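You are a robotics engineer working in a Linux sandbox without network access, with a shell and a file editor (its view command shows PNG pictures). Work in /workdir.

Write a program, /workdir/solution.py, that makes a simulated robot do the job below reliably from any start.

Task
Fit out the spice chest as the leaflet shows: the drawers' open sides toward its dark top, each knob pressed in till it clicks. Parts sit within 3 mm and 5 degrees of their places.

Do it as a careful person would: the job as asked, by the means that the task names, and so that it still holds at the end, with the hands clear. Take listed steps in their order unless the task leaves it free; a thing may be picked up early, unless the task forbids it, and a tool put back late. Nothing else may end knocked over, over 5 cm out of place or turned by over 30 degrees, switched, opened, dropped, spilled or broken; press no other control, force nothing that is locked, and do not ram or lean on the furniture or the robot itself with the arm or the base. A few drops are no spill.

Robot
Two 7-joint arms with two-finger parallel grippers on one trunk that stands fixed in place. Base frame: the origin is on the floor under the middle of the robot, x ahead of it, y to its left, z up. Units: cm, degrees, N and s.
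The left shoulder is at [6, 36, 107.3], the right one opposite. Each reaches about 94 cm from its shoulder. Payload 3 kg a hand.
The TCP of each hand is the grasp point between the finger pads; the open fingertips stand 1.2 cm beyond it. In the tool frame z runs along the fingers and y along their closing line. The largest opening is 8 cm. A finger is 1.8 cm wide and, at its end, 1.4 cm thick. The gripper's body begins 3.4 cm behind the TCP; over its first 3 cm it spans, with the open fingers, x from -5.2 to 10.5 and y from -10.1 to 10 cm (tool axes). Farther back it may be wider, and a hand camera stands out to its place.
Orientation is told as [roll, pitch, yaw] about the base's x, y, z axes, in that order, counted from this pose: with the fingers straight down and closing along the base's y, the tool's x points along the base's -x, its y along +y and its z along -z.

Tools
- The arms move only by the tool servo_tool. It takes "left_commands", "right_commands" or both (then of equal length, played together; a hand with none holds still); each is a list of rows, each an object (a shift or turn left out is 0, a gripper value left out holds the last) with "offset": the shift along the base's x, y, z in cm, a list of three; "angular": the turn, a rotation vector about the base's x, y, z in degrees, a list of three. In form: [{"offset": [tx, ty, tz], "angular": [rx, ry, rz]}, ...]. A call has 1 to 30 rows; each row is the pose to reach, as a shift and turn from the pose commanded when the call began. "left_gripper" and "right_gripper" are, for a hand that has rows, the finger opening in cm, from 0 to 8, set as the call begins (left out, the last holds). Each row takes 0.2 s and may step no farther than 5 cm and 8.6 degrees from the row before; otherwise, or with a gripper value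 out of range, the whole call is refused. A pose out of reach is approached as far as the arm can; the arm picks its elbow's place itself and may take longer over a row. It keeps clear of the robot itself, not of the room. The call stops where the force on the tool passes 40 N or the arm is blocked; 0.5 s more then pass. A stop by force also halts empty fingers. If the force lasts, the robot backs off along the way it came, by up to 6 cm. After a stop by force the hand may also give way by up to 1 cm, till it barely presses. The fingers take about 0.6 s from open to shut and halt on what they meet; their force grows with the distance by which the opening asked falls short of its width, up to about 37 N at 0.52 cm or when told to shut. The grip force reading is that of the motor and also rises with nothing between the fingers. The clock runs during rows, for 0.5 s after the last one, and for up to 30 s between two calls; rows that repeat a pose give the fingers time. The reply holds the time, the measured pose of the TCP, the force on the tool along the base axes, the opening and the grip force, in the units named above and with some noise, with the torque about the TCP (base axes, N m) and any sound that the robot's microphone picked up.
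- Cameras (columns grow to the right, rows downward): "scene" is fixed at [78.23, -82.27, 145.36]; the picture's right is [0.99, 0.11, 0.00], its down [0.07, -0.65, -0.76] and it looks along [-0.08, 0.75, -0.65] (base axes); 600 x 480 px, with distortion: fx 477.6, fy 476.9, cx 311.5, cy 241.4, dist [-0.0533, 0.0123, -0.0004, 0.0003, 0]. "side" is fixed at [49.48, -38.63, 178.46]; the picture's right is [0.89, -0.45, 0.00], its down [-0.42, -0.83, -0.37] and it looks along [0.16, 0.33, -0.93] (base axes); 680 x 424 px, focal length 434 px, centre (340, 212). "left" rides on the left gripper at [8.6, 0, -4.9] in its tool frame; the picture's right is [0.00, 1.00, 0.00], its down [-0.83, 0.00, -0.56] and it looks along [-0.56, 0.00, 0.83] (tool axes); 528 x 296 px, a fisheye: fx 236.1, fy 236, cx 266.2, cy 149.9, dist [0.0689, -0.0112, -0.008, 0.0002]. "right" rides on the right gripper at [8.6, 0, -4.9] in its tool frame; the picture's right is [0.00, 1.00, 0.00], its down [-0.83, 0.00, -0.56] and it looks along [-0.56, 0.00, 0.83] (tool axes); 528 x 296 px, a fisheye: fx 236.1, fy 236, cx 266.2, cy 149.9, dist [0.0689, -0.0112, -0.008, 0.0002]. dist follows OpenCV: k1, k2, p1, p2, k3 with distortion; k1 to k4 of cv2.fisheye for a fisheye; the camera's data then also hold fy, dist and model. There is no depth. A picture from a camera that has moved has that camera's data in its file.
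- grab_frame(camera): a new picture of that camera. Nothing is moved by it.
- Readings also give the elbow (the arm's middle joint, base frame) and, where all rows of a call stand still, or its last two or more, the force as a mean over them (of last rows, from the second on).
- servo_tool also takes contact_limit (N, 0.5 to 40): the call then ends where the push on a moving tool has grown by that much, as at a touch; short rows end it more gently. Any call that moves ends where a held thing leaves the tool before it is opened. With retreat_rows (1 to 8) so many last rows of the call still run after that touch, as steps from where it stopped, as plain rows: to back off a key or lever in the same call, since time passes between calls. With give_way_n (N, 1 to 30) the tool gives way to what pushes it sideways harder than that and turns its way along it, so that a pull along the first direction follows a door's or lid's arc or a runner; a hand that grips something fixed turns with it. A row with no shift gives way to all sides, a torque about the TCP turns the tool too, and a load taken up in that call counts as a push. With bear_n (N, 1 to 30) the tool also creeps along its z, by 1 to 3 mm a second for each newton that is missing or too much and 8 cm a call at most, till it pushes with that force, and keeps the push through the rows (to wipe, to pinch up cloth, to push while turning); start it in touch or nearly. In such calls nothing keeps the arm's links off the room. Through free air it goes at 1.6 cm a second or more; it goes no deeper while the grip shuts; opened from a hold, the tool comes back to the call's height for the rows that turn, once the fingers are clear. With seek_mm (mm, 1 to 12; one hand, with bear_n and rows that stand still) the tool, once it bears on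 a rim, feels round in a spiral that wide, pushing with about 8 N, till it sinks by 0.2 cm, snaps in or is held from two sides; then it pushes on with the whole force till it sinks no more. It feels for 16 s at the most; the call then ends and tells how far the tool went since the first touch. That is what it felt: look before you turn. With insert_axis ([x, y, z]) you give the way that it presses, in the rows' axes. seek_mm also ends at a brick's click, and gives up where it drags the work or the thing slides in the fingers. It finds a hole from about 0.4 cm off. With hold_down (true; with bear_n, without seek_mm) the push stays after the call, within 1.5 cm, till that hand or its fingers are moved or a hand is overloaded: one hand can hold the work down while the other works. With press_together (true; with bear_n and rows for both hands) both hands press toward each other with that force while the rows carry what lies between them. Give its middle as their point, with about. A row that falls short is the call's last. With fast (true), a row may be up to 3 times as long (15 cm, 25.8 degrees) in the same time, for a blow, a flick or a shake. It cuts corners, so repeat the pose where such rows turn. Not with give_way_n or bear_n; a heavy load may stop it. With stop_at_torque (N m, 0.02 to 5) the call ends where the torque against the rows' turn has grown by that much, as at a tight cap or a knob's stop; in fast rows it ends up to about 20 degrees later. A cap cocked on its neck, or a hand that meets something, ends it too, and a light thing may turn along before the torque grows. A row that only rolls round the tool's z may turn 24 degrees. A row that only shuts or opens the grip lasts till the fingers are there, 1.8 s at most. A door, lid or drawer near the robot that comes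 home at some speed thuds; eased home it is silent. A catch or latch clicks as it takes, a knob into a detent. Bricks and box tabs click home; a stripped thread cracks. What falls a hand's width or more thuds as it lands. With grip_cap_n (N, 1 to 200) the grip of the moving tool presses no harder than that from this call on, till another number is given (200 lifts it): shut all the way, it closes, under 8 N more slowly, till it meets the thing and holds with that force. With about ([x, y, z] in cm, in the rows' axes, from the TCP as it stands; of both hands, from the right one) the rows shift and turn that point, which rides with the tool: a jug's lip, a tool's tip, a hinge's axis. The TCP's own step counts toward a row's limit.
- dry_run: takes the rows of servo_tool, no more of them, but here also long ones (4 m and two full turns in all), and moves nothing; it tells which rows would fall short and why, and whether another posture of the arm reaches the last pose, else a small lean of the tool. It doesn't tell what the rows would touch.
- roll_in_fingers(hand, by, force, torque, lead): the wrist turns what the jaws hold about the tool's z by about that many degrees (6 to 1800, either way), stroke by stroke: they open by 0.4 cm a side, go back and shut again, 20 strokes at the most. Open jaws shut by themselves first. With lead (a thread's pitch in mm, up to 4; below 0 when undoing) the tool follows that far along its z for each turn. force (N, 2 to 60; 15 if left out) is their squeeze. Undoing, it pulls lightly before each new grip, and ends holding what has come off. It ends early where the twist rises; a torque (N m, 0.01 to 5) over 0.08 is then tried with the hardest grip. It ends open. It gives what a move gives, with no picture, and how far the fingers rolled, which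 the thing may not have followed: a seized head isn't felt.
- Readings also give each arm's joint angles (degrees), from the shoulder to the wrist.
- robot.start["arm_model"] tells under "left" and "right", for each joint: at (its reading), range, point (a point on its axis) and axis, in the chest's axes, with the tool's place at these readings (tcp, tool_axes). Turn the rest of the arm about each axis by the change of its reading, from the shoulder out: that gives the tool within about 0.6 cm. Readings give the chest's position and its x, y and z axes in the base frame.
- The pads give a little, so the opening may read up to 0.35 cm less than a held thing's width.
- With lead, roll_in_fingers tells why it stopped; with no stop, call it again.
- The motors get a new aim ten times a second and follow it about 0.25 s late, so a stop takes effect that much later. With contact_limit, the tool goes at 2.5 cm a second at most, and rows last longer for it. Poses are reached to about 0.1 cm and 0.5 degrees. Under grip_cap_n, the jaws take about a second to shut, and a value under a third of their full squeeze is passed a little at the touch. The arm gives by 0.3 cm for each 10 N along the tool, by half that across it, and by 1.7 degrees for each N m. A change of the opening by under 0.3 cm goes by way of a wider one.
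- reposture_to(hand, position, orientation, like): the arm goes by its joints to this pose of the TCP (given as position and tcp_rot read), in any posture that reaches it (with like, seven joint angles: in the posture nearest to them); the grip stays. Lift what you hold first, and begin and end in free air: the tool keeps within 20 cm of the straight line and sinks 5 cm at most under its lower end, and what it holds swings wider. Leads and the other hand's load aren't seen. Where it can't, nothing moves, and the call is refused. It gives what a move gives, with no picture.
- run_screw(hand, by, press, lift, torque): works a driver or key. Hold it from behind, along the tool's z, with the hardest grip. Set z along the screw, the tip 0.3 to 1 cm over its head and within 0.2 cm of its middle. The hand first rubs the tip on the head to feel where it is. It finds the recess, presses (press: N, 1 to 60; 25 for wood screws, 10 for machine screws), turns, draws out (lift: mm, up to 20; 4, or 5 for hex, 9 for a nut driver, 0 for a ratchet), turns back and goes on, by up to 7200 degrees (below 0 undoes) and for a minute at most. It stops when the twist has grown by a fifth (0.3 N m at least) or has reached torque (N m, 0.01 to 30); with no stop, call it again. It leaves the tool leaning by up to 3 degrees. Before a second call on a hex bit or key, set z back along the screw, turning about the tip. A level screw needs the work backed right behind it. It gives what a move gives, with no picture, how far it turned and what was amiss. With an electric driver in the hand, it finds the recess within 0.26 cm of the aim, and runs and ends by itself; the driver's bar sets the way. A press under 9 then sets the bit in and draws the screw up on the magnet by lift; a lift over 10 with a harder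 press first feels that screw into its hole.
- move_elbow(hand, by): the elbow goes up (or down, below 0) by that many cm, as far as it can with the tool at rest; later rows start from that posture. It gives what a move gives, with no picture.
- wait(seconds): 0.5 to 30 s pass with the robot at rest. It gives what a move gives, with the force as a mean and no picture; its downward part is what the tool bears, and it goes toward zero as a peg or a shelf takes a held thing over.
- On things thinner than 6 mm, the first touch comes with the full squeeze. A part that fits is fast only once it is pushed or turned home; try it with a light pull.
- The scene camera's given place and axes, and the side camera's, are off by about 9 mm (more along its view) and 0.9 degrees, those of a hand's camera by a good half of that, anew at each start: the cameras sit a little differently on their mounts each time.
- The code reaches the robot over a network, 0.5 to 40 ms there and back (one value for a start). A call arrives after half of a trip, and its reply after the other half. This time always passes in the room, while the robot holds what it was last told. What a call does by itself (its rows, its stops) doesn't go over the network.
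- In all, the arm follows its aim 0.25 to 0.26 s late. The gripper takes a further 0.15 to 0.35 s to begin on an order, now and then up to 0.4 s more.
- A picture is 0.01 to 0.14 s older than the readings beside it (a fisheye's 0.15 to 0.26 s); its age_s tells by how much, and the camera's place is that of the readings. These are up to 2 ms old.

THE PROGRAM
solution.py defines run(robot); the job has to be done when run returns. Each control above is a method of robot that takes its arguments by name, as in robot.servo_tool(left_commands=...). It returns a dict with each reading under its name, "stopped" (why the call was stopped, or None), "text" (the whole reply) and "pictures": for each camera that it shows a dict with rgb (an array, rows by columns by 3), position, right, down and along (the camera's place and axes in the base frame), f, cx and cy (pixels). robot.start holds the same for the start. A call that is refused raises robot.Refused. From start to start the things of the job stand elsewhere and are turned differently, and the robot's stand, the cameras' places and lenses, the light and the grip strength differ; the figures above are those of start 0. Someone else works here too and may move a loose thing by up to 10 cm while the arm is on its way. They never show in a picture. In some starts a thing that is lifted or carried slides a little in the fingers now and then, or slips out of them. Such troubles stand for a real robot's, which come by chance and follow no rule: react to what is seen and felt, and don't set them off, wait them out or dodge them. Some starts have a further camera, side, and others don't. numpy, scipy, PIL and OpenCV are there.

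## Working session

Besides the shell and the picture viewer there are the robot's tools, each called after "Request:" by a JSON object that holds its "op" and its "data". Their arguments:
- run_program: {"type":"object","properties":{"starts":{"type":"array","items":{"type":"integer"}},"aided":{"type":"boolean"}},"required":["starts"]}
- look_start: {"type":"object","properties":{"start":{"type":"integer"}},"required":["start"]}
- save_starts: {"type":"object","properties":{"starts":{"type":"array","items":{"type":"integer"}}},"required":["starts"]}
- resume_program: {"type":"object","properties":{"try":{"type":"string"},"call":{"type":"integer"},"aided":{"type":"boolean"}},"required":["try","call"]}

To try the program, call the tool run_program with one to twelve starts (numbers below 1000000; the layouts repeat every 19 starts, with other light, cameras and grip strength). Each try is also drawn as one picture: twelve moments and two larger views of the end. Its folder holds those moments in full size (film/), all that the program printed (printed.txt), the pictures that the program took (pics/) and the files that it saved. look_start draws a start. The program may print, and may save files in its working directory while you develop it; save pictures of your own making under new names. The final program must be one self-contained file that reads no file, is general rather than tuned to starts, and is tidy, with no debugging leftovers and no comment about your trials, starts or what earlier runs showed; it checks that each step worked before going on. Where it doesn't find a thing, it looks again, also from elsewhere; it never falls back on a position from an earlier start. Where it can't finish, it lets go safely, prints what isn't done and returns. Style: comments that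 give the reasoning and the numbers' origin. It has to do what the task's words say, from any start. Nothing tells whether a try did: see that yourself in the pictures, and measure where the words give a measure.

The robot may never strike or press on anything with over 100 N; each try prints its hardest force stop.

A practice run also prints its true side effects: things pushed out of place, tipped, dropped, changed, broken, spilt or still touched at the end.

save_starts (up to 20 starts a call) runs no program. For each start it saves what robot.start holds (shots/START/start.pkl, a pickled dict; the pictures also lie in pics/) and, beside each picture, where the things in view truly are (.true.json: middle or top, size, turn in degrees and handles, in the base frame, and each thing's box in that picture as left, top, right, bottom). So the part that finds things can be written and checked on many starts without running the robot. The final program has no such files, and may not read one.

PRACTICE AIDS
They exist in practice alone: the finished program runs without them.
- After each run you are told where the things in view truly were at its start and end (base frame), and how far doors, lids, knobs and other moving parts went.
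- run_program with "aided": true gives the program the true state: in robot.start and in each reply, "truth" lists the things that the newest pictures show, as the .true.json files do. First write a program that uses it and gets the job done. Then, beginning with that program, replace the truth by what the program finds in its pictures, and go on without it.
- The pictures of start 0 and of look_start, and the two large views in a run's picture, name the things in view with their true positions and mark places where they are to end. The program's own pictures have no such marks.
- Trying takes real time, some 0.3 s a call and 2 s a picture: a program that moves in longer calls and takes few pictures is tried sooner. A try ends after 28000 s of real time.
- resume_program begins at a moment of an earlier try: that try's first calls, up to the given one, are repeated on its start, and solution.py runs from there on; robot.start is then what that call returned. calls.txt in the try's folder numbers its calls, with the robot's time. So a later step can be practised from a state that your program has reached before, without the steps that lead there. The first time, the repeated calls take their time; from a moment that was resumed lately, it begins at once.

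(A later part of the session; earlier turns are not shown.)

```bash
cd /workdir; sed -n '/STOCK/,$p' runs/011_start14/log.txt | cut -c1-230 | head -150; tail -1 runs/011_start*/log.txt
```

```text
STOCK  c(69.3,-3.0,88) wd(70.6,-20.3,164)[-1.  4.] sd(95.8,-29.6,115)[ 0. 12.] sd(67.4,-30.4,74)[-2.  3.] sd(86.1,-7.7,-22)[-8.  6.] sd(77.1,-41.4,65)[0. 7.] r(63.0,25.5,90) ls(87.4,25.7,-86)[-8.  0.] us(81.4,25.4,94)[0. 9.] r(81.
>> advance lower shelf
>> slide rest@[81.4 25.3 75.2]  [-3.  0.  0.]
>> grasp left upper shelf@[81.4 25.4 78.2] cost 0.0 w 0.8 at [81.42 25.35 81.1 ] [  0.  -0. -86.]
#59 123.6 l n12 {'gripper': 2.3} [81.61 25.48 87.96] [ -0.1  -0.1 -86.4] F [ 1.5  0.1 -0.2] o 2.29 
#61 pic 18 left
<< confirm upper shelf@[81.5 25.3 78.2]  = 0.82 moved [ 0.08 -0.07] -0.0
#62 126.0 l n4  [81.61 25.19 83.73] [  0.   -0.2 -86.2] F [-1.2 -0.2  0.3] o 2.29 
#63 126.7 l n1  [81.52 25.28 83.59] [ -0.2   0.3 -86.8] F [ 0.2  0.1 -1.2] o 2.29 
#64 127.5 l n1  [81.46 25.27 83.77] [  0.   -0.2 -86.2] F [ 0.6 -0.1 -0.2] o 2.29 
#65 129.4 l n7 {'t_limit': 5} [81.37 25.4  81.06] [  0.   -0.1 -86.3] F [ 0.5  0.2 -0.6] o 2.29 
#67 pic 19 left
<< confirm upper shelf@[81.5 25.2 78.2]  = 0.69 moved [-0.   -0.03] 0.1
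#68 131.4 l n1 {'gripper': 0.0} [81.49 25.45 81.1 ] [  0.   -0.2 -86.3] F [-0.1  0.   1. ] o 0.77 
#69 133.5 l n8 {'t_limit': 15} [78.47 25.39 81.11] [  0.   -0.1 -86.3] F [0.1 0.  1.1] o 0.77 
#70 134.5 l n1 {'gripper': 2.3} [78.46 25.41 81.19] [  0.   -0.1 -86.3] F [-0.8  0.7 -1.4] o 2.26 
#71 135.8 l n4  [78.44 25.41 84.11] [  0.   -0.2 -86.3] F [-0.2  0.3 -0.6] o 2.26 
>> review [78.4  25.46 75.25]
#72 137.7 l n6 {'gripper': 8.0} [74.86 31.74 99.52] [  0.    3.8 -60.1] F [ 0.9  0.4 -1.1] o 7.95 
#74 pic 20 left
#75 142.7 l n17 {'gripper': 8.0} [74.71 19.24 99.34] [ 0.   3.7 60.3] F [-0.3  0.3  0. ] o 7.95 
#77 pic 21 left
<< confirm rack@[63.  25.5 75. ]  = 0.87 moved [-0. -0.] -0.0
<< confirm lower shelf@[84.5 25.6 78.2]  = 0.91 moved [ 0.18 -0.24] 0.1
<< confirm upper shelf@[78.4 25.3 78.2]  = 0.87 moved [-0.03 -0.06] -0.1
<< confirm rest@[78.5 25.2 75.2]  = 0.92 moved [ 0.08 -0.22] 0.2
<< confirm divider@[72.7 21.6 78.2]  = 0.78 moved [ 0.11 -0.15] 1.4
<< confirm divider@[72.4 28.1 78.2]  = 0.71 moved [ 0.14 -0.31] -0.5
<< confirm knob@[76.4 43.3 75.5]  = 0.89 moved [ 0.02 -0.01] 0.1
<< confirm knob@[83.3 38.9 75.5]  = 0.88 moved [ 0.02 -0.02] 0.1
<< confirm knob@[74.  15.2 75.5]  = 0.58 moved [0.01 0.01] -0.1
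STOCK  c(69.3,-3.0,88) wd(70.6,-20.3,164)[-1.  4.] sd(95.8,-29.6,115)[ 0. 12.] sd(67.4,-30.4,74)[-2.  3.] sd(86.1,-7.7,-22)[-8.  6.] sd(77.1,-41.4,65)[0. 7.] r(63.0,25.5,90) ls(84.5,25.6,-86)[-12.   0.] us(78.4,25.3,94)[0. 9.] r(7
<< slide = True moved [-2.95 -0.08] 0.2
>> advance lower shelf
>> grasp left lower shelf@[84.5 25.6 78.2] cost 1.3 w 0.8 at [84.53 25.59 81.1 ] [-7. -0. 94.]
#78 146.9 l n6 {'gripper': 2.3} [84.44 25.68 88.11] [ 0.1  7.4 93.6] F [0.5 0.2 0.7] o 2.26 
#80 pic 22 left
<< confirm lower shelf@[84.5 25.7 78.2]  = 0.94 moved [0.01 0.09] 0.0
#81 149.4 l n4  [84.48 25.77 83.39] [ 0.1  7.4 93.6] F [-0.1 -0.2  0.1] o 2.26 
#82 150.1 l n1  [84.54 25.7  83.84] [ 0.1  7.4 93.5] F [ 0.2 -0.4 -0.2] o 2.26 
#83 152.0 l n7 {'t_limit': 5} [84.61 25.6  81.29] [ 0.1  7.4 93.5] F [ 0.5  0.6 -0.4] o 2.26 
#85 pic 23 left
<< confirm lower shelf@[84.6 25.8 78.2]  = 0.69 moved [0.02 0.07] -0.1
#86 154.3 l n1 {'gripper': 0.0} [84.59 25.61 81.25] [ 0.   7.9 93.5] F [-0.7  0.3  0. ] o 0.78 
#87 155.8 l n5  [84.6  25.61 83.83] [-0.1  7.9 93.5] F [-0.3  0.5 -0.4] o 0.78 
>> insert left [-0.   -2.7   0.58]
#88 162.4 l n30  [72.04 -3.12 90.08] [  0.    7.3 -92.1] F [0.6 0.4 0.5] o 0.78 
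#89 163.1 l n1  [72.04 -3.13 89.44] [  0.    7.3 -92. ] F [ 0.7 -0.2 -0.3] o 0.78 
#90 165.5 r n9 {'gripper': 8.0} [ 58.32 -14.78  96.73] [  0.  -29.9  39.7] F [ 0.3 -0.1  0.6] o 8.01 
<< watch left [71.99 -3.12 80.98] = True 
#92 pic 24 left
#94 pic 25 right
<< confirm case@[69.3 -3.1 78.1]  = 0.74 moved [ 0.02 -0.1 ] -0.1
<< gauge left True  = 0.74 hold [-0.07  0.04  0.05  0.38 -0.19 -0.13] case [ 0.02 -0.1 ] -0.1 in case [-0.   -2.75  8.98]
#95 169.1 l n1  [71.93 -3.16 88.42] [  0.4   7.5 -92.5] F [-0.4 -0.2 -0.4] o 0.78 
#96 172.1 l n12 {'t_limit': 2.5} [71.94 -3.17 87.18] [  0.4   7.5 -92.4] F [ 0.2 -0.2 -0.2] o 0.78 
<< enter left 7.00  0 = True 
#98 pic 26 left
#100 pic 27 right
<< confirm case@[69.3 -3.1 78.1]  = 0.71 moved [0.01 0.01] 0.0
<< gauge left True  = 0.67 hold [ 0.   -0.01  0.07  0.08 -0.08 -0.08] case [0.01 0.01] 0.0 in case [-0.03 -2.67  6.64]
#101 179.1 l n18 {'t_limit': 7} [71.98 -3.15 81.15] [  0.4   7.7 -92.4] F [-0.8 -1.6  2.4] o 0.78 
<< lower left True    = True 
#102 180.3 l n1 {'gripper': 2.3} [71.97 -3.12 80.98] [  0.4   7.7 -92.4] F [ 0.1 -0.9  0.3] o 2.24 
#103 181.6 l n4  [71.94 -3.03 83.89] [  0.4   7.7 -92.4] F [-0.7  0.3 -0.1] o 2.24 
#104 182.5 l n1 {'gripper': 0.0} [71.94 -3.03 83.88] [  0.4   7.7 -92.4] F [-0.2 -0.6 -0.4] o 0.0 
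#105 183.2 l n1  [71.88 -3.33 85.26] [  0.4   7.7 -92.4] F [-0.4 -0.5 -0.8] o 0.0 
#106 185.1 l n7 {'t_limit': 6} [72.   -3.37 83.22] [  0.4   7.7 -92.4] F [-0.4 -0.2 -0.1] o 0.0 
#107 187.2 l n10 {'t_limit': 8} [72.05 -3.35 82.93] [  0.4   7.7 -92.4] F [ 0.2 -0.4  0.5] o 0.0 ["stopped in row 8 (left hand): the force on the tool changed by as much as was asked; the commanded pose now lies on the row's line,
#108 187.9 l n1  [72.09 -3.4  87.06] [  0.4   7.7 -92.4] F [0.8 0.4 0.1] o 0.0 
<< press left lower shelf@[72.  -3.2 78.1] = 0.03 
>> advance upper shelf
>> grasp left upper shelf@[78.4 25.3 78.2] cost 0.0 w 0.8 at [78.44 25.31 81.1 ] [  0.  -0. -86.]
#109 190.2 l n8 {'gripper': 2.3} [78.26 25.15 88.44] [ -0.2   0.  -86.5] F [ 1.2 -0.7 -0.2] o 2.3 
#111 pic 28 left
<< confirm upper shelf@[78.5 25.2 78.2]  = 0.87 moved [ 0.06 -0.09] 0.2
#112 192.7 l n4  [78.35 25.06 83.88] [  0.    0.1 -86.5] F [0.2 0.  0.9] o 2.3 
#113 193.4 l n1  [78.49 25.26 83.68] [  0.    0.1 -86. ] F [-0.2  0.1 -0.7] o 2.3 
#114 195.3 l n7 {'t_limit': 5} [78.64 25.33 81.01] [  0.    0.1 -86. ] F [ 0.1  0.7 -0.1] o 2.3 
#116 pic 29 left
<< confirm upper shelf@[78.5 25.2 78.2]  = 0.64 moved [ 0.03 -0.07] -0.3
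#117 197.5 l n1 {'gripper': 0.0} [78.62 25.34 81.03] [ -0.1   0.1 -86.1] F [-0.5  0.4  0.3] o 0.78 
#118 199.1 l n5  [78.73 25.32 83.57] [  0.    0.1 -86. ] F [ 0.3 -0.9 -0.7] o 0.78 
>> insert left [0.   2.7  0.58]
#119 202.0 l n12  [66.65 -2.94 89.56] [ -0.1  -0.1 -92.4] F [ 0.3  0.4 -0.3] o 0.78 
#120 203.2 r n3 {'gripper': 8.0} [ 54.37 -13.29  99.27] [ -0.2 -21.9  39.8] F [ 0.4 -0.9 -0.3] o 8.01 
<< watch left [66.62 -2.99 80.98] = True 
#122 pic 30 left
#124 pic 31 right
<< confirm case@[69.3 -3.1 78.1]  = 0.82 moved [ 0.02 -0.01] -0.2
<< gauge left True  = 0.58 hold [-0.1   0.01 -0.09  0.23  0.8   0.16] case [ 0.02 -0.01] -0.2 in case [0.04 2.72 9.24]
#125 206.9 l n1  [66.52 -2.85 88.31] [ -0.2   0.  -92.4] F [ 0.2 -1.  -2.1] o 0.78 
#126 207.6 l n1  [66.72 -2.87 88.2 ] [  0.7  -0.8 -92.4] F [-0.2  0.1 -1. ] o 0.78 
#127 208.3 l n1  [66.64 -2.87 88.15] [  0.2  -1.  -91.9] F [-0.5 -0.1 -0.2] o 0.78 
#128 211.0 l n12 {'t_limit': 2.5} [66.64 -2.82 87.39] [  0.   -1.  -92.1] F [-0.1 -1.1 -1. ] o 0.78 ["stopped in row 11 (left hand): the force on the tool changed by as much as was asked; the commanded pose now lies on the row's l
#129 216.3 l n24 {'bear_n': 3} [66.63 -2.97 85.22] [ -0.1  -0.9 -92.1] F [-0.7 -2.5  0.8] o 0.78 
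<< enter left 7.00  0 = True 
#131 pic 32 left
#133 pic 33 right
<< confirm case@[69.3 -3.4 78.1]  = 0.67 moved [-0.01 -0.26] 0.1
<< gauge left True  = 0.61 hold [-0.06 -0.01  0.06 -0.01 -0.08 -0.17] case [0.52 0.15] -0.8 in case [-0.55  3.93  5.72]
#134 222.4 l n13 {'t_limit': 7} [66.63 -2.91 81.02] [  0.   -0.7 -92.1] F [ 0.  -0.2  0.4] o 0.78 
<< lower left True    = True 
#135 223.5 l n1 {'gripper': 2.3} [66.61 -2.9  80.91] [ -0.1  -0.7 -92.1] F [0.  1.3 0.1] o 2.22 
#136 224.8 l n4  [66.65 -2.81 83.92] [ -0.1  -0.7 -92.1] F [ 0.1 -0.8 -0.2] o 2.22 
#137 225.9 l n1 {'gripper': 0.0} [66.61 -2.81 83.94] [ -0.1  -0.7 -92.1] F [-0.5 -0.7  0.7] o 0.04 
#138 226.8 l n1  [65.   -2.33 87.13] [  0.   -0.7 -92.1] F [-0.1 -0.5  0.4] o 0.04 
#139 228.7 l n7 {'t_limit': 6} [65.05 -2.36 85.05] [ -0.1  -0.7 -92.1] F [ 0.1 -0.6  0.2] o 0.04 
#140 231.4 l n11 {'t_limit': 8} [65.04 -2.54 84.02] [ -0.1  -0.7 -92.1] F [-0.2 -0.4  0.2] o 0.04 
#141 232.2 l n1  [64.85 -2.59 88.07] [ -0.1  -0.7 -92.1] F [ 0.  -1.1 -0.8] o 0.04 
<< press left upper shelf@[65.  -2.5 78.9] = -0.59 
>> advance divider
>> grasp left divider@[72.7 21.6 78.2] cost 0.0 w 0.6 at [72.74 21.65 81.1 ] [  0.  -0. -85.]
#142 234.4 l n7 {'gripper': 2.1} [72.56 21.48 88.02] [  0.   -0.1 -84.7] F [ 0.1 -0.8  0.4] o 2.07 
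#144 pic 34 left
<< confirm divider@[72.8 22.1 78.2]  = 0.51 moved [0.05 0.45] 0.9
#145 236.8 l n4  [72.72 22.14 83.72] [ -0.1  -0.1 -84.2] F [0.9 0.7 0.3] o 2.07 
#146 237.6 l n1  [72.81 22.11 83.71] [ -0.1   0.  -83.7] F [ 0.8 -0.5  0.7] o 2.07 
#147 239.6 l n7 {'t_limit': 5} [72.83 22.05 81.19] [  0.4   0.1 -83.6] F [1.2 0.4 0.4] o 2.07 
#149 pic 35 left
<< confirm divider@[72.7 22.6 78.2]  = 0.50 moved [-0.08  0.51] 0.1
#150 241.9 l n3  [72.92 21.93 86.28] [  0.4   0.1 -83.6] F [-0.3  0.7 -0.7] o 2.07 
!! MISHAP grasp the fingers did not get the divider [72.71 22.61 78.2 ]
>> review [72.71 22.61 78.2 ]
#151 243.4 l n5 {'gripper': 8.0} [69.13 28.76 99.15] [ -0.1   4.2 -59.8] F [-0.3 -0.5  0.3] o 7.96 
#153 pic 36 left
#154 248.4 l n17 {'gripper': 8.0} [68.98 16.36 99.32] [ 0.2  3.9 60. ] F [ 0.1 -0.5  0.1] o 7.96 
#156 pic 37 left
<< confirm rack@[63.  25.5 75. ]  = 0.98 moved [0.04 0.02] -0.0
<< confirm rest@[78.5 25.2 75.2]  = 0.85 moved [ 0.07 -0.  ] 0.1
<< confirm divider@[72.8 21.6 78.2]  = 0.73 moved [ 0.08 -1.01] -2.0
<< confirm divider@[72.4 28.1 78.2]  = 0.63 moved [ 0.03 -0.05] -0.1
<< confirm knob@[76.4 43.3 75.5]  = 0.88 moved [-0.01 -0.02] -0.0
<< confirm knob@[61.1 10.  75.5]  = 0.88 moved [-0.01  0.02] -0.2
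<< confirm knob@[83.2 38.9 75.5]  = 0.88 moved [-0.03 -0.01] -0.1
<< confirm knob@[74.  15.2 75.5]  = 0.78 moved [-0.02  0.01] 0.1
<< confirm knob@[56.1 17.3 75.5]  = 0.74 moved [-0.01  0.  ] -0.1
STOCK  c(69.8,-3.0,87) wd(70.6,-20.3,164)[-1.  4.] sd(95.8,-29.6,115)[ 0. 12.] sd(67.4,-30.4,74)[-2.  3.] sd(86.1,-7.7,-22)[-8.  6.] sd(77.1,-41.4,65)[0. 7.] r(63.0,25.5,90) r(78.5,25.2,94) d(72.8,21.6,94) d(72.4,28.1,93) k(76.4,4
>> advance divider
>> grasp left divider@[72.4 28.1 78.2] cost 0.0 w 0.6 at [72.39 28.07 81.1 ] [  0.   0. -87.]
#157 255.7 l n20 {'gripper': 2.1} [72.4  28.23 88.12] [ -0.1   0.2 -86.8] F [-0.5  0.6  0. ] o 2.07 
#159 pic 38 left
<< confirm divider@[72.4 28.  78.2]  = 0.75 moved [-0.   -0.03] -1.0
#160 258.1 l n4  [72.39 28.15 83.71] [ -0.1   0.1 -87.7] F [-0.3  0.2 -0.2] o 2.07 
#161 258.9 l n1  [72.34 28.03 83.74] [ -0.1   0.1 -87.7] F [ 1.1 -0.7  0.2] o 2.07 
#162 260.8 l n7 {'t_limit': 5} [72.54 28.15 81.03] [ -0.1   0.1 -87.7] F [-0.5  0.1 -1. ] o 2.07 
#164 pic 39 left
<< confirm divider@[72.5 27.9 78.2]  = 0.76 moved [ 0.12 -0.17] 1.1
#165 263.0 l n1 {'gripper': 0.0} [72.53 28.15 81.07] [ -0.1   0.1 -88.1] F [-0.2 -0.3  0.2] o 0.54 
#166 264.5 l n5  [72.39 28.11 83.66] [ -0.1   0.1 -88.1] F [ 0.1 -0.4 -0.2] o 0.53 tail: option used in invalid context -- 1
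```

```bash
cd /workdir && grep -B12 -m1 MISHAP runs/011_start4/log.txt | cut -c1-260; grep -B6 -m1 "no way" runs/011_start7/log.txt | cut -c1-200; for k in 0 4 7 14; do tail -n1 runs/011_start$k/log.txt; done; grep -h "gauge\|press\|enter" runs/011_start[047]/log.txt | cut -c1-170; grep -A22 "slipped" runs/011_start0/log.txt | cut -c1-200
```

```text
#168 292.2 l n8 {'gripper': 2.1} [72.41 21.26 88.1 ] [  0.2  -0.1 -94.4] F [-0.1 -1.   0.2] o 2.1 
#170 pic 41 left
<< confirm divider@[72.2 21.5 78.2]  = 0.84 moved [-0.09 -0.07] 0.7
#171 294.7 l n4  [72.12 21.53 83.52] [  0.1   0.1 -93.8] F [-0.6 -0.7 -0.7] o 2.1 
#172 295.4 l n1  [72.23 21.56 83.86] [  0.1   0.1 -93.8] F [0.  0.1 0.4] o 2.1 
#173 297.5 l n8 {'t_limit': 5} [72.35 21.39 81.12] [  0.1   0.1 -93.8] F [0.3 0.4 1.1] o 2.1 
#175 pic 42 left
<< confirm divider@[72.2 21.4 78.2]  = 0.77 moved [ 0.03 -0.07] -0.1
#176 299.8 l n1 {'gripper': 0.0} [72.34 21.37 81.09] [  0.1   0.1 -93.8] F [0.5 0.7 0.2] o 0.57 
#177 301.3 l n5  [72.33 21.4  83.57] [  0.1   0.1 -93.8] F [ 0.3  0.4 -0.1] o 0.57 
>> insert left [ 0.   -0.    0.48]
#178 304.7 l n20  [69.03  3.63 90.13] [ -24.2   -7.5 -139.9] F [-0.2  0.2 -0.5] o 0.54 ['left hand out of reach, approached as far as the arm can: row 13 (row 13: the arm is stretched; short by 0.3 cm and 1.0 degrees)']
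!! MISHAP insert the left hand did not arrive: out of reach None
#135 pic 33 left
<< confirm upper shelf@[80.  29.6 78.2]  = 0.65 moved [ 0.05 -0.03] 0.3
#136 223.3 l n1 {'gripper': 0.0} [79.94 29.57 81.06] [  0.4  -0.1 -66.8] F [-1.2 -0.3  0.3] o 0.76 
#137 224.8 l n5  [80.   29.63 83.52] [  0.4  -0.1 -66.8] F [-0.5 -0.5 -0.4] o 0.76 
>> insert left [0.   2.72 0.57]
#138 228.5 r n15  [ 45.06 -37.9  104.  ] [-0.1 -0.1 -0.1] F [ 0.1  0.3 -0.3] o 8.01 
!! MISHAP insert the left hand did not arrive: no way is free None
END ['wide drawer', 'small drawer', 'small drawer', 'small drawer', 'small drawer', 'upper shelf', 'divider', 'divider', 'knob', 'knob', 'knob', 'knob', 'knob'] cpu 59 MB 191
END ['wide drawer', 'small drawer', 'small drawer', 'small drawer', 'small drawer', 'divider', 'divider', 'knob', 'knob', 'knob', 'knob', 'knob'] cpu 54 MB 146
END ['wide drawer', 'small drawer', 'small drawer', 'small drawer', 'small drawer', 'upper shelf', 'divider', 'divider', 'knob', 'knob', 'knob', 'knob', 'knob'] cpu 57 MB 149
END ['wide drawer', 'small drawer', 'small drawer', 'small drawer', 'small drawer', 'knob', 'knob', 'knob', 'knob', 'knob'] cpu 79 MB 203
<< gauge right True = 0.77 hold [ 0.03  0.07 -0.02  0.01 -0.7   0.05] case [0. 0.] 0.0 in case [-30.95  12.92   2.09]
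<< gauge left True  = 0.71 hold [-0.22  0.    0.02  0.23 -0.14 -0.21] case [-0.   -0.07] -0.2 in case [-0.13 -2.65  9.12]
<< enter left 7.00  0 = True 
<< gauge left True  = 0.66 hold [ 0.03  0.03  0.01 -0.3   0.17  0.22] case [ 0.07 -0.16] -0.1 in case [-0.05 -2.71  5.  ]
<< press left lower shelf@[ 70.7 -10.2  78. ] = 0.18 
<< gauge left True  = 0.76 hold [-0.06 -0.03  0.21  0.31 -0.07  0.17] case [ 0.03 -0.05] -0.1 in case [ 0.   -2.52  8.82]
<< enter left 7.00  0 = True 
<< gauge left True  = 0.73 hold [-0.   -0.01  0.05 -0.06  0.11 -0.02] case [0.11 0.1 ] 0.2 in case [-0.02 -2.7   6.05]
<< press left lower shelf@[70.3 -6.7 78.1] = 0.06 
<< gauge left True  = 0.72 hold [ 0.09 -0.01  0.02 -0.15  0.56  0.18] case [-0.07 -0.02] -0.1 in case [0.5  2.72 9.  ]
<< enter left 7.00  0 = True 
<< gauge left True  = 0.72 hold [-0.01 -0.04  0.11  0.16  0.16 -0.18] case [-0.05 -0.15] 0.2 in case [-0.03  2.66  4.28]
<< press left upper shelf@[64.8 -7.  77.5] = 1.49 
<< gauge left True  = 0.94 hold [-0.14  0.07  0.04  0.37  0.42  0.01] case [0.11 0.01] -0.1 in case [ 0.23 -2.73  9.02]
<< enter left 7.00  0 = True 
<< gauge left True  = 0.88 hold [-0.04 -0.01 -0.02  0.01 -0.31 -0.06] case [0.15 0.01] 0.2 in case [ 0.11 -2.71  4.92]
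<< press left lower shelf@[69.3 -2.7 78. ] = 0.10 
!! MISHAP put_down the small drawer slipped out of the fingers [61.88 40.01 77.42]
>> review [61.88 40.01 77.42]
#91 165.4 l n12 {'gripper': 8.0} [58.33 40.15 90.49] [ 14.6   7.1 -64.9] F [ 0.1 -0.8 -1.4] o 7.99 
#93 pic 24 left
#94 171.0 l n20 {'gripper': 8.0} [58.24 33.77 99.3 ] [-0.1  4.2 60.3] F [-0.1 -0.7  0.6] o 7.99 
#96 pic 25 left
<< confirm rack@[63.  20.5 74.9]  = 0.83 moved [0.   0.11] 0.1
<< confirm divider@[70.3 19.8 78.2]  = 0.75 moved [-0.06  0.07] -1.1
<< confirm divider@[70.3 26.5 78.2]  = 0.63 moved [-0.08  0.08] 0.8
<< confirm knob@[57.3 21.3 75.5]  = 0.68 moved [-0.05  0.03] -0.0
#97 174.6 l n7 {'gripper': 8.0} [54.98 37.5  99.38] [-0.2  3.9 19.9] F [ 0.9 -1.2 -0.2] o 7.99 
#99 pic 26 left
#100 180.2 l n20 {'gripper': 8.0} [65.42 40.17 90.33] [ -14.7    7.2 -115.1] F [-0.4 -0.3  1.2] o 7.99 
#102 pic 27 left
#103 184.6 l n14 {'gripper': 8.0} [66.43 33.4  99.04] [-14.7   7.  164.7] F [ 0.1 -0.3  0.3] o 7.99 
#105 pic 28 left
#106 194.0 l n30 {'gripper': 8.0} [62.9  29.03 93.43] [17.9  4.9 18. ] F [-0.1  0.4  0.1] o 7.99 
#107 195.8 l n6 {'gripper': 8.0} [62.25 28.2  92.39] [20.3 -5.5 55.4] F [0.3 0.6 1. ] o 7.99 
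#109 pic 29 left
STOCK  c(80.0,-10.1,95) wd(59.5,-34.0,74)[-3.  2.] sd(70.0,-42.1,91)[-7.  0.] sd(61.7,37.6,-0)[-3.  4.] sd(82.5,-45.1,-171)[-5.  0.] sd(77.2,-29.3,60)[0. 6.] r(63.0,20.5,90) ls(82.3,23.1,-90)[-18.   0
>> advance lower shelf
>> slide case@[ 80.  -10.1  78.1]  [-12.   0.   0.]
>> grasp right case@[ 80.  -10.1  78.1] cost 0.1 w 2.1 at [ 71.33 -10.88  80.78] [-0.  0. 95.]
```

```bash
cd /workdir; ls; wc -l src/*.py dev/*.py; cat src/10_head.py src/20_shapes.py src/25_kit.py
```

```text
crop.py
dev
mk.sh
old
pics
runs
shots
solution.py
src
start0
tmp
    80 src/10_head.py
   118 src/20_shapes.py
   106 src/25_kit.py
   105 src/27_room.py
   255 src/30_vision.py
   285 src/40_find.py
   142 src/50_arm.py
   170 src/60_grips.py
   219 src/70_station.py
   387 src/80_job.py
    36 dev/base.py
    25 dev/cam0.py
    28 dev/col.py
    70 dev/dbg.py
    42 dev/dims.py
    45 dev/e2.py
    37 dev/e3.py
    61 dev/e4.py
     9 dev/grab.py
    47 dev/lib.py
    32 dev/m1.py
    37 dev/m1b.py
    82 dev/meas.py
    81 dev/mock.py
    19 dev/plotl.py
    14 dev/t1.py
    10 dev/t10.py
    22 dev/t11.py
    11 dev/t12.py
    13 dev/t13.py
    15 dev/t14.py
     5 dev/t15.py
    16 dev/t2.py
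    23 dev/t3.py
    18 dev/t4.py
    18 dev/t5.py
    14 dev/t6.py
    15 dev/t7.py
    18 dev/t8.py
    21 dev/t9.py
    22 dev/v1.py
    22 dev/v2.py
    11 dev/x1.py
    22 dev/x2.py
    57 dev/x3.py
    37 dev/x4.py
    21 dev/x5.py
    97 dev/xlib.py
  3040 total
"""Fit out the spice chest: two shelves, two dividers, five drawers and five knobs.

Units are cm, degrees and N.  A pose is a 4 x 4 matrix in the robot's base frame.
"""
import collections
import functools
import itertools

import cv2
import numpy as np
from scipy import ndimage
from scipy.spatial import cKDTree
from scipy.spatial.transform import Rotation

cv2.setNumThreads(1)

TABLE = 74.0  # height of the bench top


# ---------------------------------------------------------------------------------------------
# Poses
# ---------------------------------------------------------------------------------------------
def pose(position=(0, 0, 0), turn=(0, 0, 0)):
    """Pose from a position and a rotation vector."""
    result = np.eye(4)
    result[:3, :3] = Rotation.from_rotvec(turn, degrees=True).as_matrix()
    result[:3, 3] = position
    return result


def level_pose(x, y, z, yaw):
    return pose((x, y, z), (0, 0, yaw))


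def inverse(frame):
    result = np.eye(4)
    result[:3, :3] = frame[:3, :3].T
    result[:3, 3] = -frame[:3, 3] @ frame[:3, :3]
    return result


def to_world(frame, points):
    return np.asarray(points, float) @ frame[:3, :3].T + frame[:3, 3]


def to_local(frame, points):
    return (np.asarray(points, float) - frame[:3, 3]) @ frame[:3, :3]


def shifted(frames, shift):
    result = frames.copy()
    result[..., :3, 3] += shift
    return result


def turn_between(first, second):
    """Rotation vector, in base axes, that takes the first pose's axes to the second's."""
    return Rotation.from_matrix(second[:3, :3] @ first[:3, :3].T).as_rotvec(degrees=True)


def yaw_of(frame):
    return np.degrees(np.arctan2(frame[1, 0], frame[0, 0]))


def tilt_of(frame):
    return np.degrees(np.arccos(np.clip(frame[2, 2], -1, 1)))


def wrapped(angle):
    return (angle + 180) % 360 - 180


def ramp(value, low, high):
    return np.clip((value - low) / (high - low), 0, 1)


def unit(vectors):
    return vectors / (np.linalg.norm(vectors, axis=-1, keepdims=True) + 1e-12)


# ---------------------------------------------------------------------------------------------
# Shapes.  All sizes were measured on the kit in close-up pictures.  Each shape stands on z = 0
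# with its middle on the z axis; +y is the side that has to face the chest's dark top.
# ---------------------------------------------------------------------------------------------
def box(x0, x1, y0, y1, z0, z1):
    return np.sort([[x0, y0, z0], [x1, y1, z1]], axis=0).astype(float)


def depth_in(boxes, points):
    """For each point and box: how far the point lies inside it (negative: outside)."""
    points = points[:, None]
    return np.minimum(points - boxes[:, 0], boxes[:, 1] - points).min(axis=2)


class Boards:
    """A thing made of boxes.  Boxes in `darker` are of another wood, so their joints show."""

    def __init__(self, boxes, darker=(), holes=(), spacing=0.4):
        self.boxes = np.array(list(boxes) + list(darker))
        self.low, self.high = self.boxes[:, 0].min(axis=0), self.boxes[:, 1].max(axis=0)
        wood = np.array([1] * len(boxes) + [2] * len(darker))
        points, tangents = [], []
        for corners, axis in itertools.product(self.boxes, range(3)):
            across = [k for k in range(3) if k != axis]
            count = max(1, int((corners[1, axis] - corners[0, axis]) / spacing))
            for sides in itertools.product((0, 1), repeat=2):
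                line = np.zeros((count, 3))
                line[:, axis] = np.linspace(*corners[:, axis], 2 * count + 1)[1::2]
                line[:, across] = corners[sides, across]
                # Probe the four quarters round the edge: it shows unless it is buried or lies
                # in a flat face of one wood.
                quarters = []
                for signs in itertools.product((-0.01, 0.01), repeat=2):
                    probe = line.copy()
                    probe[:, across] += signs
                    quarters.append(((depth_in(self.boxes, probe) > 0) * wood).max(axis=1))
                quarters = np.array(quarters)
                filled = (quarters > 0).sum(axis=0)
                shows = (filled % 2 == 1) | ((filled == 2) & (quarters.sum(axis=0) == 3))
                points += list(line[shows])
                tangents += [np.eye(3)[axis]] * shows.sum()
        for x, y, radius in holes:
            for angle in np.radians(np.arange(0, 360, 30)):
                points.append([x + radius * np.cos(angle), y + radius * np.sin(angle), self.high[2]])
                tangents.append([-np.sin(angle), np.cos(angle), 0])
        self.points, self.tangents = np.array(points), np.array(tangents)
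        spots = []
        for (corners, kind), axis, side in itertools.product(zip(self.boxes, wood), range(3), (0, 1)):
            lines = [np.linspace(low, high, 2 * int(1 + (high - low) / 2) + 1)[1::2] for low, high in corners.T]
            lines[axis] = [corners[side, axis] + (0.01 if side else -0.01)]
            spots += [[*spot, *np.eye(3)[axis] * (2 * side - 1), kind] for spot in itertools.product(*lines)]
        self.spots = np.array(spots)[depth_in(self.boxes, np.array(spots)[:, :3]).max(axis=1) < 0]

    def faces(self, eye):
        """Points on the faces that can be seen well from `eye`, and which of them are of the darker wood."""
        spots = self.spots[(unit(eye - self.spots[:, :3]) * self.spots[:, 3:6]).sum(axis=1) > 0.25]
        spots = spots[~behind(self.boxes, eye, spots[:, :3])]
        return spots[:, :3], spots[:, 6] == 2

    def edges(self, eye):
        """Points on the edges that can be seen from `eye`, and the edges' directions there."""
        shows = ~behind(self.boxes, eye, self.points)
        return self.points[shows], self.tangents[shows]


class Turned:
    """A thing turned on a lathe, as convex pieces given by (height, radius) pairs."""

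    def __init__(self, pieces):
        angles = np.radians(np.arange(0, 360, 10))
        self.pieces = [np.array([[r * np.cos(a), r * np.sin(a), z] for z, r in piece for a in angles])
                       for piece in pieces]
        self.points = np.vstack(self.pieces)
        self.low, self.high = self.points.min(axis=0), self.points.max(axis=0)
        self.boxes = np.array([[p.min(axis=0), p.max(axis=0)] for p in self.pieces]) * [0.9, 0.9, 1]

    def faces(self, eye):
        """Points that lie well within the outline from every side.  All of it is of dark wood."""
        points = np.array([[0, 0, 0.7], [0, 0, 1.2], [0, 0, 1.8], [0, 0, 2.6]]
                          + [[x, y, 2.3] for x in (-0.4, 0.4) for y in (-0.4, 0.4)])
        return points, np.ones(len(points), bool)

    def edges(self, eye):
        """Points on the outline as seen from `eye`, and the outline's directions there."""
        ahead = unit((self.low + self.high) / 2 - eye)
        sideways = unit(np.cross(ahead, np.eye(3)[np.argmin(np.abs(ahead))]))
        axes = np.array([sideways, np.cross(ahead, sideways)]).T
        distance = np.linalg.norm(eye)

        def flat(points):
            return ((points - eye) @ axes / ((points - eye) @ ahead)[:, None] * distance).astype(np.float32)

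        hulls = [piece[cv2.convexHull(flat(piece), returnPoints=False)[:, 0]] for piece in self.pieces]
        points, tangents = [], []
        for hull in hulls:
            ring = np.vstack([hull, hull[:1]])
            way = np.r_[0, np.cumsum(np.linalg.norm(np.diff(flat(ring), axis=0), axis=1))]
            stops = np.arange(0.05, way[-1], 0.16)
            on = np.array([np.interp(stops, way, ring[:, k]) for k in range(3)]).T
            along = unit(np.diff(ring, axis=0))[np.searchsorted(way, stops) - 1]
            others = [flat(other) for other in hulls if other is not hull]
            outer = [all(cv2.pointPolygonTest(other, tuple(map(float, p)), True) < -0.04 for other in others)
                     for p in flat(on)]
            points.append(on[outer])
            tangents.append(along[outer])
        return np.vstack(points), np.vstack(tangents)


def behind(boxes, eye, points):
    """Which points one of the boxes hides from the eye.  The boxes are shaved by 0.02 so that
    they do not hide their own edges."""
    rays = points - eye
    rays = np.where(np.abs(rays) < 1e-9, 1e-9, rays)[:, None]
    first, second = (boxes[:, 0] + 0.02 - eye) / rays, (boxes[:, 1] - 0.02 - eye) / rays
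    enter, leave = np.minimum(first, second).max(axis=2), np.maximum(first, second).min(axis=2)
    return ((enter < leave) & (enter < 1) & (leave > 0)).any(axis=1)


FLOOR, RIM = 0.58, 7.58  # heights of the inside of the case's back panel and of its walls
DEPTH = 7.0  # height of every shelf, divider and drawer
SHELF_Y = 2.7  # the shelves' grooves lie this far to either side of the case's middle


def case_shape():
    """The case lies on its back: 15.2 x 15.4 inside, walls 1.2 thick, a dark top and dark feet."""
    walls = [box(-8.8, 8.8, -8.9, 8.9, 0, FLOOR), box(-7.6, 7.6, -8.9, -7.7, FLOOR, RIM),
             box(-0.33, 0.33, 7.92, 8.9, FLOOR, RIM)]
    dark = [box(-9.53, 9.53, 8.9, 9.83, 0, 8.15)]
    for side in (-1, 1):
        walls += [box(side * 8.0, side * 8.8, -8.9, 8.9, FLOOR, RIM), box(side * 0.33, side * 7.6, 7.7, 8.9, FLOOR, RIM)]
        for y0, y1 in ((-8.9, -SHELF_Y - 0.43), (-SHELF_Y + 0.43, SHELF_Y - 0.43), (SHELF_Y + 0.43, 8.9)):
            walls.append(box(side * 7.6, side * 8.0, y0, y1, FLOOR, RIM))
        dark.append(box(side * 5.24, side * 8.8, -9.8, -8.9, 0, RIM))
    return Boards(walls, dark, spacing=0.6)


def shelf_shape(grooved_sides):
    """15.9 x 0.8, with a groove 0.66 wide and 0.22 deep down the middle of the given faces."""
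    web = [side * (0.18 if side in grooved_sides else 0.4) for side in (-1, 1)]
    return Boards([box(-7.95, -0.33, -0.4, 0.4, 0, DEPTH), box(0.33, 7.95, -0.4, 0.4, 0, DEPTH),
                   box(-7.95, 7.95, *web, 0, DEPTH)])


def drawer_shape(half_length):
    """A drawer stands on its back, with its red front up and its open side toward +y."""
    x, y, foot, front = half_length - 0.02, 2.23, 0.2, 5.8  # the back's edges are bevelled by `foot`
    sides = [box(side * x, side * (x - 0.48), -y, y, foot, front) for side in (-1, 1)]
    return Boards(sides + [box(-x, x, -y, -y + 0.4, foot, front), box(-x, x, -y, y, foot, 0.45)],
                  [box(-half_length, half_length, -2.26, 2.26, front, DEPTH)], holes=[(0, 0, 0.32)])


SHAPES = {
    'case': case_shape(),
    'lower shelf': shelf_shape((1,)),
    'upper shelf': shelf_shape((-1, 1)),
    'divider': Boards([box(-2.5, 2.5, -0.3, 0.3, 0, DEPTH)], spacing=0.3),
    'small drawer': drawer_shape(3.57),
    'wide drawer': drawer_shape(7.52),
    'knob': Turned([[(0, 0.3), (0.9, 0.33)], [(0.9, 0.64), (1.1, 0.63), (1.5, 0.42)],
                    [(1.5, 0.42), (2.0, 0.91), (2.6, 0.92), (2.85, 0.65), (3.0, 0.2)]]),
    'rest': Boards([box(-6, 6, -8.5, 8.5, 0, 2.5)], spacing=0.6),
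    'rack': Boards([box(-10.5, 10.5, -2.2, 2.2, 0, 1.9)], holes=[(4.2 * k, 0, 0.32) for k in range(-2, 3)],
                   spacing=0.6),
}
HEAD, HEAD_RADIUS, PEG = 2.3, 0.92, 0.9  # of a knob: height of its head's middle, its radius, its peg's length
REST_FLOOR = 0.7  # height of the bottom of the slots in the rest


class Thing:
    """A thing of the job, where it is believed to be."""

    def __init__(self, kind, frame):
        self.kind, self.shape, self.pose = kind, SHAPES[kind], frame
        self.centre, self.half = (self.shape.low + self.shape.high) / 2, (self.shape.high - self.shape.low) / 2
        self.radius = np.linalg.norm(self.half)
        self.host, self.place = None, None  # what it has been fitted into, and its pose in that
        self.signs = np.zeros(2)  # log odds that its -y and its +y face is open, or grooved
        self.lost = False  # it is not where `pose` says, and has yet to be found

    @property
    def middle(self):
        return to_world(self.pose, self.centre)

    @property
    def corners(self):
        return to_world(self.pose, list(itertools.product(*zip(self.shape.low, self.shape.high))))

    @property
    def bounds(self):
        return np.array([[self.shape.low, self.shape.high]])

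    def half_turn(self, axis):
        """A half turn about one of the axes through its middle, in its own frame."""
        return pose(self.centre) @ pose(turn=180 * np.eye(3)[axis]) @ pose(-self.centre)

    def symmetries(self):
        """The turns, in its own frame, that leave it as it was."""
        if self.kind == 'knob':
            return [level_pose(0, 0, 0, yaw) for yaw in range(0, 360, 30)]
        axes = {'lower shelf': (1,), 'upper shelf': (0, 1, 2), 'divider': (0, 1, 2)}.get(self.kind, ())
        return [np.eye(4)] + [self.half_turn(axis) for axis in axes]

    def turn_round(self):
        """Exchange the beliefs about its two faces."""
        self.pose, self.signs = self.pose @ self.half_turn(2), self.signs[::-1].copy()


# The hand in the tool frame, from the stated spans and from pictures of it: body, the box on its
# back, camera, camera stalk, flange; then the three parts of each finger, shut.
HAND = np.array([box(-2.2, 2.2, -10.2, 10.2, -5.4, -3.4), box(-3.2, 3.2, -10.2, 10.2, -10.5, -5.4),
                 box(-5.3, -2, -2, 2, -8.5, -4.3), box(6.3, 10.8, -2, 2, -8.5, -3.3), box(2, 7, -1, 1, -10, -6),
                 box(-5.5, 5.5, -5.5, 5.5, -26, -10.5)]
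                + [box(-x, x, 0, side * y, z0, z1) for side in (-1, 1)
                   for x, y, z0, z1 in ((0.9, 1.5, -0.6, 1.2), (1.05, 2.3, -1.9, -0.6), (1.1, 3.0, -3.4, -1.9))])
FINGER_SIDE = np.repeat([0, -1, 1], [6, 3, 3])
FINGERS = FINGER_SIDE != 0
FINGERTIP = 1.2  # beyond the TCP


def hand_boxes(opening):
    """The hand's boxes for one opening, or for an array of them."""
    return HAND + np.multiply.outer(opening, FINGER_SIDE / 2)[..., None, None] * [0, 1, 0]
```

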